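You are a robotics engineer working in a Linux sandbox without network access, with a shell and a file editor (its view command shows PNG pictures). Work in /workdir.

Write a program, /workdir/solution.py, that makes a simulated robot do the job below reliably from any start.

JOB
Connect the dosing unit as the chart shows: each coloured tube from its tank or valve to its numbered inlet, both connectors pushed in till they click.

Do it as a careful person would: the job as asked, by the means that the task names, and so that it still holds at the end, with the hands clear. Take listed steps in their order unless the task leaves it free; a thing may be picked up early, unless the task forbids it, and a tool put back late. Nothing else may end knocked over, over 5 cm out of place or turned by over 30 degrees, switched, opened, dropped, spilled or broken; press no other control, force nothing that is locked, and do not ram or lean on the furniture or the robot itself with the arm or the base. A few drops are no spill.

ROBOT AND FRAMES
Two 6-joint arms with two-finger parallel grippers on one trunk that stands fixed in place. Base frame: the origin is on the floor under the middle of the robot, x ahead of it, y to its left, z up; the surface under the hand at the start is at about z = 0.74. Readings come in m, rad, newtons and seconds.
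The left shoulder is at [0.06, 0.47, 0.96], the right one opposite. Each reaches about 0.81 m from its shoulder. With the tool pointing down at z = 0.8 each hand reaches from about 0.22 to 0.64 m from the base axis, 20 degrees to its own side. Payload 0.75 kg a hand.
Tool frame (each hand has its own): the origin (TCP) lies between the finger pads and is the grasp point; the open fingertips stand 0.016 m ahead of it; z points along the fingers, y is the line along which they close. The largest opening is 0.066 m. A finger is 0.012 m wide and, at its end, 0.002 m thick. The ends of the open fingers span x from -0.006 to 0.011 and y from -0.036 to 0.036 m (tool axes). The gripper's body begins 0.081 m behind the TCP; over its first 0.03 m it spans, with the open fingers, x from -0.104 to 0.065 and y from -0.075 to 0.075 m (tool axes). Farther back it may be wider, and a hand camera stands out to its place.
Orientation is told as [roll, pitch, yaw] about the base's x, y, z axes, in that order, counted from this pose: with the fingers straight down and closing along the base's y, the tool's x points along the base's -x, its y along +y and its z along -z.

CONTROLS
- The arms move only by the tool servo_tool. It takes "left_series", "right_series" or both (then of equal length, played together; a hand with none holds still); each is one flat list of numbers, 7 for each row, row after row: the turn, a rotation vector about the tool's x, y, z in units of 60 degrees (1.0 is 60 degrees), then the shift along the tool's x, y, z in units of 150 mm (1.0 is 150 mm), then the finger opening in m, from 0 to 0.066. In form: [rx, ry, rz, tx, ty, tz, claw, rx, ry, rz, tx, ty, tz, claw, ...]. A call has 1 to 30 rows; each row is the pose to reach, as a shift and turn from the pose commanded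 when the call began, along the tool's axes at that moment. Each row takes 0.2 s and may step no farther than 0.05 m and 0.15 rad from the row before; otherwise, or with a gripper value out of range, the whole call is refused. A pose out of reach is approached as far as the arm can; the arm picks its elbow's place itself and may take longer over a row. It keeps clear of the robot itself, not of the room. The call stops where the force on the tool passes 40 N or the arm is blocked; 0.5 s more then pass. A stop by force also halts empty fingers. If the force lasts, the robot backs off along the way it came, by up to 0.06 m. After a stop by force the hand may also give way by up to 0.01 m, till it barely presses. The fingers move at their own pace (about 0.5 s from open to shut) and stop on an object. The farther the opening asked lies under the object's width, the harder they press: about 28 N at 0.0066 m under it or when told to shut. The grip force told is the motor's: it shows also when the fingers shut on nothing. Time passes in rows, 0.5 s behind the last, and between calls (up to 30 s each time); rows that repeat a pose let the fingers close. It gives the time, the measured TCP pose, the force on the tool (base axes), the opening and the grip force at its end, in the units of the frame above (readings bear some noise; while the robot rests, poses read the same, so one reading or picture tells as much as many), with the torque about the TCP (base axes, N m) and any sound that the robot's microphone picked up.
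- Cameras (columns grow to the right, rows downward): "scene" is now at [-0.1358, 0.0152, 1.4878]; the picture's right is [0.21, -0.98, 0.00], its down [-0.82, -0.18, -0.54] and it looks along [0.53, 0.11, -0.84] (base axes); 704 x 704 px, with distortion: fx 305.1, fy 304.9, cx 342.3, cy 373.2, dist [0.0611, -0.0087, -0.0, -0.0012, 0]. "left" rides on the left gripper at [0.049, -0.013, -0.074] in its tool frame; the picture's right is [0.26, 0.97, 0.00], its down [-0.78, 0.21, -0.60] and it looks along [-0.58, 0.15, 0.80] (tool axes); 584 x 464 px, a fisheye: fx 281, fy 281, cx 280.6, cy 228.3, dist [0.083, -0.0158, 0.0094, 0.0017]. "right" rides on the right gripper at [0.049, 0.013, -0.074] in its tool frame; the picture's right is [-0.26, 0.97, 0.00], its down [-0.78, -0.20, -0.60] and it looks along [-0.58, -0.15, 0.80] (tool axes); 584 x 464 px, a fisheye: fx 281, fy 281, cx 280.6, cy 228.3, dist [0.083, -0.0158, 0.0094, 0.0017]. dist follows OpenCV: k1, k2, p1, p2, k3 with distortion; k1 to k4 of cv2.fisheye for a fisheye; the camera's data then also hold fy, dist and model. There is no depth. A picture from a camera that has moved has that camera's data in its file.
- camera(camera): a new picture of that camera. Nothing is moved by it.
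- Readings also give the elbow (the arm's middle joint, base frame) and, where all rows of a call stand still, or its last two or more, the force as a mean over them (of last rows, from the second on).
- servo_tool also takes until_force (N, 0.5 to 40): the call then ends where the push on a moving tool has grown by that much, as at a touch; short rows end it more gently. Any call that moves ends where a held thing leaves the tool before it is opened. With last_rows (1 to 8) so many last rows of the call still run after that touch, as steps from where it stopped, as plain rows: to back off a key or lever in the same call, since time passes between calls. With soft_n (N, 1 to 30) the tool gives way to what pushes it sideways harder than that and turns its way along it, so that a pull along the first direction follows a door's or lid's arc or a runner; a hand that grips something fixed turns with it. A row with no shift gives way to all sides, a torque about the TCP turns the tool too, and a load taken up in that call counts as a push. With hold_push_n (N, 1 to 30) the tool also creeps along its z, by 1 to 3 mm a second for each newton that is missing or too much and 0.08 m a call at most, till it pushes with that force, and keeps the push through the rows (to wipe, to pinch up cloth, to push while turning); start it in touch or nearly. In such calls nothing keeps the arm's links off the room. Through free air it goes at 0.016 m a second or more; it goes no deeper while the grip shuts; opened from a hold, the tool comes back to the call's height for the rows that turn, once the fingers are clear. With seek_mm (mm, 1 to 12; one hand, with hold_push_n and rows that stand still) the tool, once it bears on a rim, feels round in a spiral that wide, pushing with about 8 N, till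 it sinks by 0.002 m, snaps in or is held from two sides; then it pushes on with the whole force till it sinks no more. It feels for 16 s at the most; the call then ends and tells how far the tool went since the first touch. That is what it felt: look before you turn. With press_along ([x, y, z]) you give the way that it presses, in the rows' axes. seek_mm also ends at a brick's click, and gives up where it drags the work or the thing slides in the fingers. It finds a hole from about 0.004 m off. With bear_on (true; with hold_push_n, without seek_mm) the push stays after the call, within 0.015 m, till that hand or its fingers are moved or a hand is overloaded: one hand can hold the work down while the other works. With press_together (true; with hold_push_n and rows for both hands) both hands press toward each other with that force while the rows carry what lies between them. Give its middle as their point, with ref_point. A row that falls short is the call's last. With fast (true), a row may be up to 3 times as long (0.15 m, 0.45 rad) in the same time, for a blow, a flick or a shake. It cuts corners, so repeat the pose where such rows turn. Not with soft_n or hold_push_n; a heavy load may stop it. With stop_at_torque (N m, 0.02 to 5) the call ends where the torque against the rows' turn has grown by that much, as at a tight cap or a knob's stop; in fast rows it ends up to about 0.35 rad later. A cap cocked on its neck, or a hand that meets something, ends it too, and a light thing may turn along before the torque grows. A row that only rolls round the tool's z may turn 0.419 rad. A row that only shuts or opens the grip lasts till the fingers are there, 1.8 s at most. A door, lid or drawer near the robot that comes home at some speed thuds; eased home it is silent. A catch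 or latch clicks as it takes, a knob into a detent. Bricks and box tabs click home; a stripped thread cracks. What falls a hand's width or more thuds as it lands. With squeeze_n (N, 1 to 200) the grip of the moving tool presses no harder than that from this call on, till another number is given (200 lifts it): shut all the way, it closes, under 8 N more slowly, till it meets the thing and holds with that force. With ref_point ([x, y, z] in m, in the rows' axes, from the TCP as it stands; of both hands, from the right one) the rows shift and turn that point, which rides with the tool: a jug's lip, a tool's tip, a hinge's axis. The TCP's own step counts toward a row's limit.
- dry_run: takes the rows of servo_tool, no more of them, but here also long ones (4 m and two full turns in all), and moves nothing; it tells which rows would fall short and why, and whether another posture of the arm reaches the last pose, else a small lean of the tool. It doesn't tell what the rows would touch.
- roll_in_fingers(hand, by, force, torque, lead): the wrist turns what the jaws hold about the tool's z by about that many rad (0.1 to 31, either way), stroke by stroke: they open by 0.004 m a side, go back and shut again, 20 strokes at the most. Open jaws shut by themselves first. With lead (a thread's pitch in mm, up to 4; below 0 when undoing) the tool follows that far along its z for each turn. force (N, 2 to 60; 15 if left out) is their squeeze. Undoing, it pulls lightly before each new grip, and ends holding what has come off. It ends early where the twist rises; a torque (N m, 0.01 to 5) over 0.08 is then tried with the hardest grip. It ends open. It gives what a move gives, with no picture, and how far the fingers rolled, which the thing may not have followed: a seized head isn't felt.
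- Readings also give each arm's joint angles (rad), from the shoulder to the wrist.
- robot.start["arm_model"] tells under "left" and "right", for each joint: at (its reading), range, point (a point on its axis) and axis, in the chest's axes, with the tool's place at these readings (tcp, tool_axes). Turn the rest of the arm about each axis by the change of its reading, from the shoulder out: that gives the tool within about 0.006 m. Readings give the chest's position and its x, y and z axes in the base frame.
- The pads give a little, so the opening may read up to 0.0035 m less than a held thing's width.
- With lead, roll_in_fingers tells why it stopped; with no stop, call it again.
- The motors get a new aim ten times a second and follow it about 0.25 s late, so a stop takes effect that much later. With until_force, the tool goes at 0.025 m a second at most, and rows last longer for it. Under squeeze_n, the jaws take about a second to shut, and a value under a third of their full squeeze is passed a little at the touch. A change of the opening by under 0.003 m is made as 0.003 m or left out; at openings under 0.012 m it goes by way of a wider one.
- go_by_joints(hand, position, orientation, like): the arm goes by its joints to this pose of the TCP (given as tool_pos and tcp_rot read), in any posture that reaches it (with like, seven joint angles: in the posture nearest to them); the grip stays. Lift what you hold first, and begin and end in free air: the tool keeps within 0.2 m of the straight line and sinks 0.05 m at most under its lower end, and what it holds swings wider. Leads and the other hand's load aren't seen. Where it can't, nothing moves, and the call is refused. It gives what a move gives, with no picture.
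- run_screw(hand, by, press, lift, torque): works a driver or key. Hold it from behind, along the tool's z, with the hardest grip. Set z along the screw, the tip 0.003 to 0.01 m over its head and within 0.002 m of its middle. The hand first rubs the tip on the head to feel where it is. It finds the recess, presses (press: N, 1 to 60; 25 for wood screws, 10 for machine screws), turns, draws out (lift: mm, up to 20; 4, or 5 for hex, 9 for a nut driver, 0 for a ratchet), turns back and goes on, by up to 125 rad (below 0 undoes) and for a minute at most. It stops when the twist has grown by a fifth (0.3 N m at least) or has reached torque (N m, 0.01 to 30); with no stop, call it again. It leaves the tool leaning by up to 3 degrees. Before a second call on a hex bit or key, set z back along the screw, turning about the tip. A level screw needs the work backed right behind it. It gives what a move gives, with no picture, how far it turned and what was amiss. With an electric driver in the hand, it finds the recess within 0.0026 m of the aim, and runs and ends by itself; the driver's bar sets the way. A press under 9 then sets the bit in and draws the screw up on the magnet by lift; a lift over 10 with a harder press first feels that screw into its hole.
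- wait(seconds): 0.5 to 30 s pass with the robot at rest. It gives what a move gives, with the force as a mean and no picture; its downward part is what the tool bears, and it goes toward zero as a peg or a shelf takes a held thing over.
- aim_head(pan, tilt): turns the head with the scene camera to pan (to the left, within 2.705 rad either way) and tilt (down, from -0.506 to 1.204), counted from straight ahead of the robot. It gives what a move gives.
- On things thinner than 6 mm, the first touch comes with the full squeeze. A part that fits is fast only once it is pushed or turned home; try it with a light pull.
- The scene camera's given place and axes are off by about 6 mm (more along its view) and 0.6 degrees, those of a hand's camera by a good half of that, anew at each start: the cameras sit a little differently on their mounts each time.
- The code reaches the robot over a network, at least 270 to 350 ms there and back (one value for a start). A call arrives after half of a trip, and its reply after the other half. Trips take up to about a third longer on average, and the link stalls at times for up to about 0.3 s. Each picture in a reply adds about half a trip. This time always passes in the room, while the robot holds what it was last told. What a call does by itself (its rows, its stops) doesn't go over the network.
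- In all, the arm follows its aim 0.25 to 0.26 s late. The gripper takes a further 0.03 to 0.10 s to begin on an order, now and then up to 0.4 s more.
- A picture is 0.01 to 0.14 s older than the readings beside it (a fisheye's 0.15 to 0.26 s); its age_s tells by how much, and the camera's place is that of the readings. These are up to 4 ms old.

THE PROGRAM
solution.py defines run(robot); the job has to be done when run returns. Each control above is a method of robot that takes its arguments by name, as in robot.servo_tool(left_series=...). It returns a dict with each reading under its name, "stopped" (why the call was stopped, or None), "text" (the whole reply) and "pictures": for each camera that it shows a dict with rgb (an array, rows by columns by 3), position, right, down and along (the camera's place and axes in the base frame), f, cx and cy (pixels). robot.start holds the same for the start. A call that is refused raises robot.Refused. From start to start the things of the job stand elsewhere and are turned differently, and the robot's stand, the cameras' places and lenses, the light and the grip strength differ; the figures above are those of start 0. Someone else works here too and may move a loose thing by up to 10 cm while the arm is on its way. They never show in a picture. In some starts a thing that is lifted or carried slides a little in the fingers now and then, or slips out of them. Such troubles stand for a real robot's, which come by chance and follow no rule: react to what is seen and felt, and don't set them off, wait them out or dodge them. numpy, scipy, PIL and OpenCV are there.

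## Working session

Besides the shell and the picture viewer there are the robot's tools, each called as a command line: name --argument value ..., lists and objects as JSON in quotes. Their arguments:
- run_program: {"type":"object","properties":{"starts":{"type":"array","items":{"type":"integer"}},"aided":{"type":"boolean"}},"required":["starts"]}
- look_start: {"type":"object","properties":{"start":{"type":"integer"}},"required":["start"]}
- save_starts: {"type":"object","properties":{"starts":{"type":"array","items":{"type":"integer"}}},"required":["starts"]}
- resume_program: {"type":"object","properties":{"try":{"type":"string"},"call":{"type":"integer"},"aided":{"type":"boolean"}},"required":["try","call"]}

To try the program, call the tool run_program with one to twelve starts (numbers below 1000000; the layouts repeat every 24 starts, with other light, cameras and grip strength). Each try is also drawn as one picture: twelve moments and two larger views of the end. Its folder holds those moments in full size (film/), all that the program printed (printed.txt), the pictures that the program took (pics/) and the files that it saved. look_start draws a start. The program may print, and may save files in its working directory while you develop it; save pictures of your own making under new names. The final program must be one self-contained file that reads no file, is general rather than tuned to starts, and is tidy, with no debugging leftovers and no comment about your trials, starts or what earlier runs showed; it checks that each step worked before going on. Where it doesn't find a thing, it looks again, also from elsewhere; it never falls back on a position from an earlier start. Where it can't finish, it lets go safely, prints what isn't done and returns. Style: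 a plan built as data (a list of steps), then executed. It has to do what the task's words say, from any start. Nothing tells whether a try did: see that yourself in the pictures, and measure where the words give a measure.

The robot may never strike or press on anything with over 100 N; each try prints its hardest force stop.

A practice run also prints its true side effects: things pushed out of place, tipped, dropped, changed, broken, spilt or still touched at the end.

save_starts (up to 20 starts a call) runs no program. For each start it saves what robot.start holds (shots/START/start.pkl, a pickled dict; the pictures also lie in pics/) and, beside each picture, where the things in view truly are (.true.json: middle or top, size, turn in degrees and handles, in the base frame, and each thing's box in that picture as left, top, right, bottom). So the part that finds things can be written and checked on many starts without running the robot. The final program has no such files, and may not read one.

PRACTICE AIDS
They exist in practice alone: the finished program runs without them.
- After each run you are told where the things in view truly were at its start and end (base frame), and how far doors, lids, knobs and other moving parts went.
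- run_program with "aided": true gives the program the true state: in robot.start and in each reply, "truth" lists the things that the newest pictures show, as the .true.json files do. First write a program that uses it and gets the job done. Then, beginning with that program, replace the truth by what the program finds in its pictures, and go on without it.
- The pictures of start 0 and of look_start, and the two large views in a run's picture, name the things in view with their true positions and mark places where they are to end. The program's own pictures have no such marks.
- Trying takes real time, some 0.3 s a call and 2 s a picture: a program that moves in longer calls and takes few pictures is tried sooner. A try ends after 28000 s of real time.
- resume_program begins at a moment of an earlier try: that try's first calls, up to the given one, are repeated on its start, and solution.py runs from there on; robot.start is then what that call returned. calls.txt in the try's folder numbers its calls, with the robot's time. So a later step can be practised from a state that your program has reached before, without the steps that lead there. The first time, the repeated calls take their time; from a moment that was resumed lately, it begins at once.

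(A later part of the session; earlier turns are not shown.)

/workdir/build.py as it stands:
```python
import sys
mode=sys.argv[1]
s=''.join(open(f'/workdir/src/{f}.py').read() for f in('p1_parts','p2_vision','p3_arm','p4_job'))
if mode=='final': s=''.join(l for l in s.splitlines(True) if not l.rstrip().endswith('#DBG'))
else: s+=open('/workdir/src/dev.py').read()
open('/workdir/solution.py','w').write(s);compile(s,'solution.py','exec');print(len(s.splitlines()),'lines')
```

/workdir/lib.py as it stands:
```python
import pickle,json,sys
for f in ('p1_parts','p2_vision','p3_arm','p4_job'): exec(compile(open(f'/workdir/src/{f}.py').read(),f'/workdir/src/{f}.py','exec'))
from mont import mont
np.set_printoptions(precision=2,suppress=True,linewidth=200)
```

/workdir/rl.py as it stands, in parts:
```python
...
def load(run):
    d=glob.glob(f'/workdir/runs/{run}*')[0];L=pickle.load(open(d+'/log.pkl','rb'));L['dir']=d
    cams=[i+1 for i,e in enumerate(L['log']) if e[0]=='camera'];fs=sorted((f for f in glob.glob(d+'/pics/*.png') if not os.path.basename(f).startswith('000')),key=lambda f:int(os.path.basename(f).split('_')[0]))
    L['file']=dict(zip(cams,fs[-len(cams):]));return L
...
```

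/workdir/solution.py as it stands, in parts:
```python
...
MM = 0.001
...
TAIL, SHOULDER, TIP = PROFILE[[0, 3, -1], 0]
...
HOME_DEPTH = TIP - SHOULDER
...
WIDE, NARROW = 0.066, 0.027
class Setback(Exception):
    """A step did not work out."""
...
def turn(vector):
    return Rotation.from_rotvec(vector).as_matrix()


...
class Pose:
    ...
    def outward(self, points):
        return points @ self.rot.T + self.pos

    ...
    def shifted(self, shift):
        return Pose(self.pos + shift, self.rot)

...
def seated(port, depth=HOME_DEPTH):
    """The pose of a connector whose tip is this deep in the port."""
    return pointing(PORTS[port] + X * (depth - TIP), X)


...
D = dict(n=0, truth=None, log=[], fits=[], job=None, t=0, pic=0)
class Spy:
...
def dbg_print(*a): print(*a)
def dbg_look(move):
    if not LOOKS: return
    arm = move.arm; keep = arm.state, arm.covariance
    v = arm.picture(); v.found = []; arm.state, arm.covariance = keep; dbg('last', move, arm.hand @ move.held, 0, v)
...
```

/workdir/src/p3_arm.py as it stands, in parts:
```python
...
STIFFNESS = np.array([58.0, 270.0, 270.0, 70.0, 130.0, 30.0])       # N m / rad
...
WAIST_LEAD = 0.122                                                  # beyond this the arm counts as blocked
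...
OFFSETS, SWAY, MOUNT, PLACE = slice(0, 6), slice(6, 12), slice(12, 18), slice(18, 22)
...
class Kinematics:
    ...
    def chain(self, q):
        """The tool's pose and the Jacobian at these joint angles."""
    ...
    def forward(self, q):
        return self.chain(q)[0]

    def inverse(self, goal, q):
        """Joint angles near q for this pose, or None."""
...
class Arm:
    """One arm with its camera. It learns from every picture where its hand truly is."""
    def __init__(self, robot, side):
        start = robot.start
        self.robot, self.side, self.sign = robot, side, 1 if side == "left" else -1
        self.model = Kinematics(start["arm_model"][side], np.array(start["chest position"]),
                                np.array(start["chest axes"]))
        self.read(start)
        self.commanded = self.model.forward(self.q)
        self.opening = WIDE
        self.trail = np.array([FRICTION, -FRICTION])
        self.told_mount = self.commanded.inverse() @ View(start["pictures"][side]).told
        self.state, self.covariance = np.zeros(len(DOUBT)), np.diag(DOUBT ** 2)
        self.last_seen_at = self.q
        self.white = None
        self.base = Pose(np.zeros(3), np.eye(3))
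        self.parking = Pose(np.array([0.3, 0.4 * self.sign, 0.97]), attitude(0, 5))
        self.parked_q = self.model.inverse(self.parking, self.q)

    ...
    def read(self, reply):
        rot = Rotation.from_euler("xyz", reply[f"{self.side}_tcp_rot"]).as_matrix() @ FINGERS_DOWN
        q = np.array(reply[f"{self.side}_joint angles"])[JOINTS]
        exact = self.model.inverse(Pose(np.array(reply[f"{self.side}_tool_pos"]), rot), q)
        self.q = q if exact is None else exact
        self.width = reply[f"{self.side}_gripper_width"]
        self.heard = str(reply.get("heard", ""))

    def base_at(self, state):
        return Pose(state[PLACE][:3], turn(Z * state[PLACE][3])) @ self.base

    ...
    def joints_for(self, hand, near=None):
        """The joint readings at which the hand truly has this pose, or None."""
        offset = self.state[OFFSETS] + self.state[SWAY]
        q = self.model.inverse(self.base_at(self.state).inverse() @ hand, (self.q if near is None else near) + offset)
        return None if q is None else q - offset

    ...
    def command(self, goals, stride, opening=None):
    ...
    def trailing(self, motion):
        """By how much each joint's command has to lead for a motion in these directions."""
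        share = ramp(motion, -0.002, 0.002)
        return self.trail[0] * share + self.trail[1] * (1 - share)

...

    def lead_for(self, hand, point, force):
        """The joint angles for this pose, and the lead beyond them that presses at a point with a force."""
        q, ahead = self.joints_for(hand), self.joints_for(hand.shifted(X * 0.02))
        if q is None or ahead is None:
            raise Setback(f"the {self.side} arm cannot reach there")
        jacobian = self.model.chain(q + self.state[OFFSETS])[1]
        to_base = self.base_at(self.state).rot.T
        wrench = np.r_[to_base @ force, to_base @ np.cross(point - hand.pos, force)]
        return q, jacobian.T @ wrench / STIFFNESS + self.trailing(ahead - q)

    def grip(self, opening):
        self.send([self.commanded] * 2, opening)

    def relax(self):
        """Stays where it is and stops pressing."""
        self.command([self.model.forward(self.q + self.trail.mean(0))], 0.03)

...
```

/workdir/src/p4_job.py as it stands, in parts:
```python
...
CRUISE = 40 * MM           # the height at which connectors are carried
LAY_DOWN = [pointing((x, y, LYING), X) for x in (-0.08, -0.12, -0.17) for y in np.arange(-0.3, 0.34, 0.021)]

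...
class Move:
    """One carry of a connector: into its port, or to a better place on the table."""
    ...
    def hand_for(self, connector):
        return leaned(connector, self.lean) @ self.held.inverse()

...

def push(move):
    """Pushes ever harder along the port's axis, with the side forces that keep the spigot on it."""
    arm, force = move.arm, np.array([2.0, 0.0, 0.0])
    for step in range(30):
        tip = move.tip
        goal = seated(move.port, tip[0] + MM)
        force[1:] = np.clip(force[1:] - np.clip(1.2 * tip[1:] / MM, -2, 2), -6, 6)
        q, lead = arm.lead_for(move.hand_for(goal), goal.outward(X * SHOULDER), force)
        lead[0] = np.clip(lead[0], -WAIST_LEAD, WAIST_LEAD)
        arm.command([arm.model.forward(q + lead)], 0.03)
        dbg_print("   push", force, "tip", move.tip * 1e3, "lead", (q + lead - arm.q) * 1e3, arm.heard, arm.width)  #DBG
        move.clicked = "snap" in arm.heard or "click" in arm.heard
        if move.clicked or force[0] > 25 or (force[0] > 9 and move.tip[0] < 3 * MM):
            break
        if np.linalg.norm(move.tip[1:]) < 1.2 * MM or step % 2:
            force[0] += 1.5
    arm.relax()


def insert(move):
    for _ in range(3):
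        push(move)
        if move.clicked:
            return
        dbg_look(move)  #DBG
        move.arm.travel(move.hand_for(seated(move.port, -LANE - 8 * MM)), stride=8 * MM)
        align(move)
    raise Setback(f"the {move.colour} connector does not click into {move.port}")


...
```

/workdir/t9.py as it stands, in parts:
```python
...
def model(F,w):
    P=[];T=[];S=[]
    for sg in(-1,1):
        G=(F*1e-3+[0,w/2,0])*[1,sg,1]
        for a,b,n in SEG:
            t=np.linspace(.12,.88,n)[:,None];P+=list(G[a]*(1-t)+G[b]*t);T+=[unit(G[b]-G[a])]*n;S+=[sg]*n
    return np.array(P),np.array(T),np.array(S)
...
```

```bash
cd /workdir && python - <<'E'
import re
p='src/p3_arm.py';s=open(p).read()
s=s.replace('''        self.heard = str(reply.get("heard", ""))
''','''        self.heard += str(reply.get("heard", ""))
''')
s=s.replace('''        self.read(start)
        self.commanded''','''        self.heard = ""
        self.read(start)
        self.commanded''')
a=s.index('    def lead_for(');b=s.index('    def grip(')
s=s[:a]+'''    def press(self, hands, point, force):
        """Comes from behind and goes through these poses, pressing at a point with a force."""
        path = [self.joints_for(hand) for hand in (hands[0].shifted(-X * 0.02), *hands)]
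        if any(q is None for q in path):
            raise Setback(f"the {self.side} arm cannot reach there")
        to_base = self.base_at(self.state).rot.T
        wrench = np.r_[to_base @ force, to_base @ np.cross(point - hands[0].pos, force)]
        bend = self.model.chain(path[1] + self.state[OFFSETS])[1].T @ wrench / STIFFNESS
        goals = []
        for before, q in zip(path, path[1:]):
            goal = q + bend + self.trailing(q - before)
            goal[0] = np.clip(goal[0], self.q[0] - WAIST_LEAD, self.q[0] + WAIST_LEAD)
            goals.append(self.model.forward(goal))
        self.command(goals, 0.03)

'''+s[b:]
open(p,'w').write(s)
E
cat > src/exp_wiggle.py <<'E'

def run(robot):
    robot = Spy(robot)
    L = pickle.load(open('/workdir/runs/015_start0/log.pkl', 'rb'))
    N = min(range(len(L['log'])), key=lambda i: abs(L['log'][i][2].get('t', -99) - robot.start['t']) + 1e-6 * -i) + 1
    f = [f for f in L['fits'] if f['n'] <= N + 1][-1]; print('resumed', N, f['n'], f['tag'], f['port'])
    real = robot.start; robot.start = L['start']
    arm = Arm(robot, f['side'])
    for name, kw, e in L['log'][:f['n']]:
        if name == 'servo_tool' and f['side'] + '_series' in kw:
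            r = np.array(kw[f['side'] + '_series'][-7:]); arm.commanded = arm.commanded @ Pose(r[3:6] * .15, turn(r[:3] * np.radians(60))); arm.read(e)
    arm.q = f['joints']; arm.state, arm.covariance = f['state'], f['cov']; arm.opening = 0.0; arm.white = f['white']; arm.last_seen_at = arm.q
    hand = Pose(*f['hand'])
    b = hand @ arm.model.forward(arm.q + arm.state[OFFSETS] + arm.state[SWAY]).inverse()
    arm.base = Pose(arm.state[PLACE][:3], turn(Z * arm.state[PLACE][3])).inverse() @ b
    move = Move(0, arm, f['colour'], None, 0, 0, f['port'], 0); move.held = hand.inverse() @ Pose(*f['pose'])
    class J: arms = [arm]
    D['job'] = J
    push(move); dbg_look(move)
    arm.grip(NARROW)
E
python - <<'E'
p='/workdir/src/p4_job.py';s=open(p).read()
a=s.index('def push(move):');b=s.index('def insert(move):')
s=s[:a]+'''def clicked(arm):
    return "snap" in arm.heard or "click" in arm.heard


def push(move):
    """Pushes ever harder along the port's axis, then works the connector round that axis till it clicks."""
    arm, aside = move.arm, np.zeros(3)
    arm.heard = ""
    for force, radius in PUSHES:
        tip = move.tip
        aside = np.clip(aside - np.clip(1.0 * tip / MM, -1.5, 1.5), -2.5, 2.5) * (0, 1, 1)
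        goal = seated(move.port, tip[0] + 1.5 * MM)
        angles = np.arange(0, 12.1) * np.pi / 4 if radius else []
        offsets = [0 * X] + [radius * (Y * np.cos(angle) + Z * np.sin(angle)) for angle in angles]
        arm.press([move.hand_for(goal.shifted(offset)) for offset in offsets], goal.outward(X * SHOULDER), X * force + aside)
        dbg_print("   push", force, radius * 1e3, aside[1:], "tip", move.tip * 1e3, arm.heard)  #DBG
        if clicked(arm) or (force > 9 and move.tip[0] < 2 * MM) or move.tip[0] > HOME_DEPTH + 4 * MM:
            break
    arm.relax()
    move.clicked = clicked(arm)


'''+s[b:]
s=s.replace('''LAY_DOWN = [''','''PUSHES = [(force, 0.0) for force in (0, 0, 2, 4, 6.5, 9, 11.5, 14, 16, 18)] + [(18, 1 * MM), (19, 2 * MM), (21, 2 * MM), (23, 3 * MM)]
LAY_DOWN = [''',1)
open(p,'w').write(s)
E
python build.py dev && cat src/exp_wiggle.py >> solution.py
```

```text
1249 lines
```

resume_program --try "015" --call 48 --aided true

```text
refused: try: one of 009_start0, 010_start0, 011_start0, 012_start4, 012_start6, 012_start23, 012_start15, 012_start8, 012_start0, 013_start0, 014_start0, 015_start0
```

resume_program --try "015_start0" --call 48 --aided true

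```text
start 0: the program ran to its end; ended at 84 s after 12 calls; force stops 0; side effects: none; picture: runs/016_start0/film.png
truly, at the start (base frame, m): green tube middle [0.308, -0.241, 0.743]; green connector middle [0.439, -0.217, 0.748], turned -95.0 degrees; green connector middle [0.432, -0.289, 0.748], turned -95.0 degrees; pink tube middle [0.335, 0.169, 0.743]; pink connector middle [0.466, 0.192, 0.748], turned -96.0 degrees; pink connector middle [0.459, 0.121, 0.748], turned -96.0 degrees; blue tube middle [0.322, 0.347, 0.743]; blue connector middle [0.455, 0.346, 0.748], turned -106.0 degrees; blue connector middle [0.435, 0.277, 0.748], turned -106.0 degrees; yellow tube middle [0.337, -0.13, 0.743]; yellow connector middle [0.465, -0.096, 0.748], turned -91.0 degrees; yellow connector middle [0.464, -0.168, 0.748], turned -91.0 degrees; purple tube middle [0.322, 0.029, 0.743]; purple connector middle [0.45, 0.067, 0.748], turned -89.0 degrees; purple connector middle [0.451, -0.005, 0.748], turned -89.0 degrees; return spring middle [0.386, 0.51, 0.751], turned -90.0 degrees
truly, at the end (base frame, m): green tube middle [0.308, -0.241, 0.743]; green connector middle [0.439, -0.217, 0.748], turned -95.0 degrees; green connector middle [0.432, -0.289, 0.748], turned -95.0 degrees; pink tube middle [0.335, 0.169, 0.743]; pink connector middle [0.466, 0.192, 0.748], turned -96.0 degrees; pink connector middle [0.459, 0.121, 0.748], turned -96.0 degrees; blue tube middle [0.322, 0.347, 0.743]; blue connector middle [0.455, 0.346, 0.748], turned -106.0 degrees; blue connector middle [0.435, 0.277, 0.748], turned -106.0 degrees; yellow tube middle [0.365, -0.14, 0.754]; yellow connector middle [0.466, -0.096, 0.748], turned -93.0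 degrees; yellow connector middle [0.513, -0.16, 0.786], turned -91.0 degrees; purple tube middle [0.322, 0.029, 0.743]; purple connector middle [0.45, 0.067, 0.748], turned -89.0 degrees; purple connector middle [0.451, -0.005, 0.748], turned -89.0 degrees; push cap middle [0.306, 0.53, 0.758], turned -90.0 degrees
resumed 47 48 last DISH SOAP
   push 0 0.0 [-0.7  0.4] tip [ 1.  -1.1 -3.3] 
   push 0 0.0 [0.4 1.9] tip [ 2.5  1.5 -0.7] 
   push 2 0.0 [-1.1  2.5] tip [ 3.9 -0.1 -0.3] 
   push 4 0.0 [-1.   2.5] tip [ 6.1 -0.1 -0.4] 
   push 6.5 0.0 [-0.9  2.5] tip [ 7.  -0.2 -0.5] 
   push 9 0.0 [-0.7  2.5] tip [ 9.9 -0.2 -0.4] 
   push 11.5 0.0 [-0.5  2.5] tip [12.5  0.  -0.6] 
   push 14 0.0 [-0.5  2.5] tip [13.9  0.1 -0.9] 
  !! heard 9 snap
   push 16 0.0 [-0.6  2.5] tip [17.8 -0.  -0.8] snap
  #11 last q0.00 m0 at [ -12.  -164.8   -0.4] ax [ 0.  -0.5] hand [-3.9 -0.1 12.5] 21.2 ERR [ 0.9  0.2 -0.4] yaw 1.0 tilt -1
```

```bash
cd /workdir && python - <<'E'
p='src/exp_wiggle.py';s=open(p).read()
s=s.replace("    class J","""    for name, kw, e in L['log'][f['n']:N]:
        if name == 'servo_tool' and f['side'] + '_series' in kw:
            r = np.array(kw[f['side'] + '_series'][-7:]); arm.commanded = arm.commanded @ Pose(r[3:6] * .15, turn(r[:3] * np.radians(60))); arm.read(e)
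    del PUSHES[:9]; print(move.tip * 1e3)
    class J""")
open(p,'w').write(s)
E
python build.py dev && cat src/exp_wiggle.py >> solution.py
```

```text
1249 lines
```

resume_program --try "015_start0" --call 226 --aided true

```text
start 0: the program ran to its end; ended at 309 s after 5 calls; force stops 0; side effects: none; picture: runs/017_start0/film.png
truly, at the start (base frame, m): green tube middle [0.308, -0.241, 0.743]; green connector middle [0.439, -0.217, 0.748], turned -95.0 degrees; green connector middle [0.432, -0.289, 0.748], turned -95.0 degrees; pink tube middle [0.335, 0.169, 0.743]; pink connector middle [0.466, 0.192, 0.748], turned -96.0 degrees; pink connector middle [0.459, 0.121, 0.748], turned -96.0 degrees; blue tube middle [0.322, 0.347, 0.743]; blue connector middle [0.455, 0.346, 0.748], turned -106.0 degrees; blue connector middle [0.435, 0.277, 0.748], turned -106.0 degrees; yellow tube middle [0.337, -0.13, 0.743]; yellow connector middle [0.465, -0.096, 0.748], turned -91.0 degrees; yellow connector middle [0.464, -0.168, 0.748], turned -91.0 degrees; purple tube middle [0.322, 0.029, 0.743]; purple connector middle [0.45, 0.067, 0.748], turned -89.0 degrees; purple connector middle [0.451, -0.005, 0.748], turned -89.0 degrees; return spring middle [0.386, 0.51, 0.751], turned -90.0 degrees
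truly, at the end (base frame, m): green tube middle [0.37, -0.229, 0.754]; green connector middle [0.478, -0.19, 0.748], turned -93.0 degrees; green connector middle [0.513, -0.247, 0.786], turned -90.0 degrees; pink tube middle [0.335, 0.169, 0.743]; pink connector middle [0.466, 0.192, 0.748], turned -96.0 degrees; pink connector middle [0.459, 0.121, 0.748], turned -96.0 degrees; blue tube middle [0.322, 0.347, 0.743]; blue connector middle [0.455, 0.346, 0.748], turned -106.0 degrees; blue connector middle [0.435, 0.277, 0.748], turned -106.0 degrees; yellow tube middle [0.357, -0.148, 0.757]; yellow connector middle [0.391, 0.002, 0.749], turned -25.0 degrees; yellow connector middle [0.513, -0.16, 0.786], turned -90.0 degrees; purple tube middle [0.362, -0.034, 0.752]; purple connector middle [0.452, 0.068, 0.748], turned -70.0 degrees; purple connector middle [0.513, -0.079, 0.786], turned -90.0 degrees; push cap middle [0.306, 0.53, 0.758], turned -90.0 degrees
resumed 226 214 last inlet 5
[12.2  0.1  0.1]
   push 18 0.0 [-0.1 -0.1] tip [16.6 -0.4 -0.8] 
  !! heard 2 snap
   push 18 1.0 [0.3 0.7] tip [18.8 -0.5 -2. ] snap
  #4 last q0.00 m0 at [-11.1 -84.3  -1.1] ax [-0.1 -0.4] hand [-1.3 -0.2 12.5] 23.2 ERR [ 1.8 -0.3 -1.1] yaw -0.1 tilt 0
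```

```bash
cd /workdir
python - <<'E'
from rl import *
L=load('015')
for f in L['fits']:
    if f['tag']=='seat' and f['truth']: print(f['port'],f['truth']['centre'],f['truth']['tilt'],np.round(f['pose'][0]*1e3,2), np.round(f['state'][18:22]*1e3,1))
print([f['truth']['centre'][2] for f in L['fits'] if f['tag']=='sight' and f['truth']][::4])
print(L['log'][92][2].keys())
for i in (646,762,552,553): print(i,{k:v for k,v in L['log'][i-1][2].items() if k in('stopped','heard','right_wrist_force','right_tool_pos')})
E
cat t22.py
```

```text
DISH SOAP [0.513, -0.16, 0.786] 90 [ -13.04 -164.84   -0.  ] [5.5 6.6 1.7 4. ]
FLOOR CLEANER [0.513, -0.247, 0.786] 89 [ -13.48 -252.14    0.09] [5.4 6.5 2.2 3.9]
HAND SOAP [0.513, 0.255, 0.786] 89 [-12.97 249.66  -0.01] [ 4.4  3.5 -1.6 -2.1]
WATER [0.513, 0.335, 0.786] 89 [-12.79 329.26   0.02] [ 4.   3.1 -2.4 -1.3]
inlet 4 [0.513, -0.037, 0.786] 89 [-13.08 -42.15   0.2 ] [5.8 6.3 2.9 4.7]
GLASS CLEANER [0.513, 0.168, 0.786] 89 [-13.11 163.    -0.1 ] [ 4.1  3.  -2.2 -1.3]
inlet 2 [0.513, 0.047, 0.786] 89 [-13.02  41.87   0.06] [ 3.8  2.8 -2.4 -0.9]
inlet 3 [0.513, 0.005, 0.786] 89 [-13.34  -0.    -0.04] [ 3.8  2.8 -2.5 -1. ]
inlet 1 [0.513, 0.089, 0.786] 89 [-13.18  84.06   0.04] [ 3.7  2.9 -2.4 -0.9]
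[0.748, 0.748, 0.748, 0.748, 0.748, 0.748, 0.748, 0.748, 0.748, 0.748, 0.748, 0.748, 0.748, 0.748, 0.748, 0.785]
dict_keys(['stopped', 'taken', 'truth', 'pictures'])
646 {'stopped': 'stopped in row 10 (right hand): the force on the tool passed its limit at 40 N (the readings are from after the stop); the commanded pose is now the measured one', 'right_tool_pos': [0.4382, -0.0686, 0.8037], 'right_wrist_force': [-1.5, -0.5, -0.4]}
762 {'stopped': None}
552 {'stopped': None, 'right_tool_pos': [0.2969, -0.3979, 0.9698], 'right_wrist_force': [-0.6, -0.8, 0.3], 'heard': 'snap'}
553 {'stopped': None}
from rl import *
import sys,lib
src=open('src/p2_vision.py').read();src=src[src.index('def fit_connector'):src.index('def finger_outline')]
data=[]
for run in sys.argv[1:]:
  L=load(run)
  for f in L['fits']:
    if f['tag'] not in('held','sight','seat') or f['q']<.6 or f['truth'] is None: continue
    t=f['truth'];p=Pose(*f['pose']);T=np.array(t['centre'])-np.r_[f['origin'][:2],.786]
    if np.linalg.norm(T-p.pos)>.004 or abs(t['tilt']-90)>4: continue
    if f['tag']=='sight' and (Pose(*f['hand']).inward(p.pos))[2]>.02: continue
    data.append((f,fit_view(L,f),p,T,t['tilt']-90))
def ev(name,code):
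    g=dict(vars(lib));exec(code,g);out={}
    for f,v,p,T,tilt in data:
        sp=[.003,.0007,.003,.06,.025] if f['tag']!='seat' else [.004,.0004,.0004,.015,.015]
        p2,q=g['fit_connector'](v,f['colour'],p,sp,Pose(*f['hand']),f['width'])
        pitch=np.degrees(np.arcsin(Pose(*f['hand']).rot[0,2]))
        out.setdefault(f['tag']+(' '+f['side']+(' hi' if pitch>20 else ' lo') if f['tag']=='held' else ''),[]).append(np.r_[(p2.pos-T)*1e3,np.degrees(p2.rot[2,0])-tilt,q])
    print(name)
    for k in sorted(out): print('  %-14s'%k,len(out[k]),np.mean(out[k],0),np.std(out[k],0))
ev('base',src)
ev('nobias',src.replace('np.r_[spread, 0.3]','np.r_[spread, 0.05]'))
m=src.replace("        points, pixels, spigot = points[clear]","        clear &= np.abs(hand.inward(placed)[:, 1]) < opening / 2 - 0.0*MM + (np.linalg.norm((hand.inward(placed)-PAD)[:,[0,2]],axis=1)>RR*MM)\n        points, pixels, spigot = points[clear]")
for rr in ('12','15'):
  ev('skip pads'+rr,m.replace('RR',rr).replace('opening / 2 - 0.0*MM','opening / 2 - 8*MM'))
  ev('skip pads nobias'+rr,m.replace('RR',rr).replace('opening / 2 - 0.0*MM','opening / 2 - 8*MM').replace('np.r_[spread, 0.3]','np.r_[spread, 0.05]'))
```

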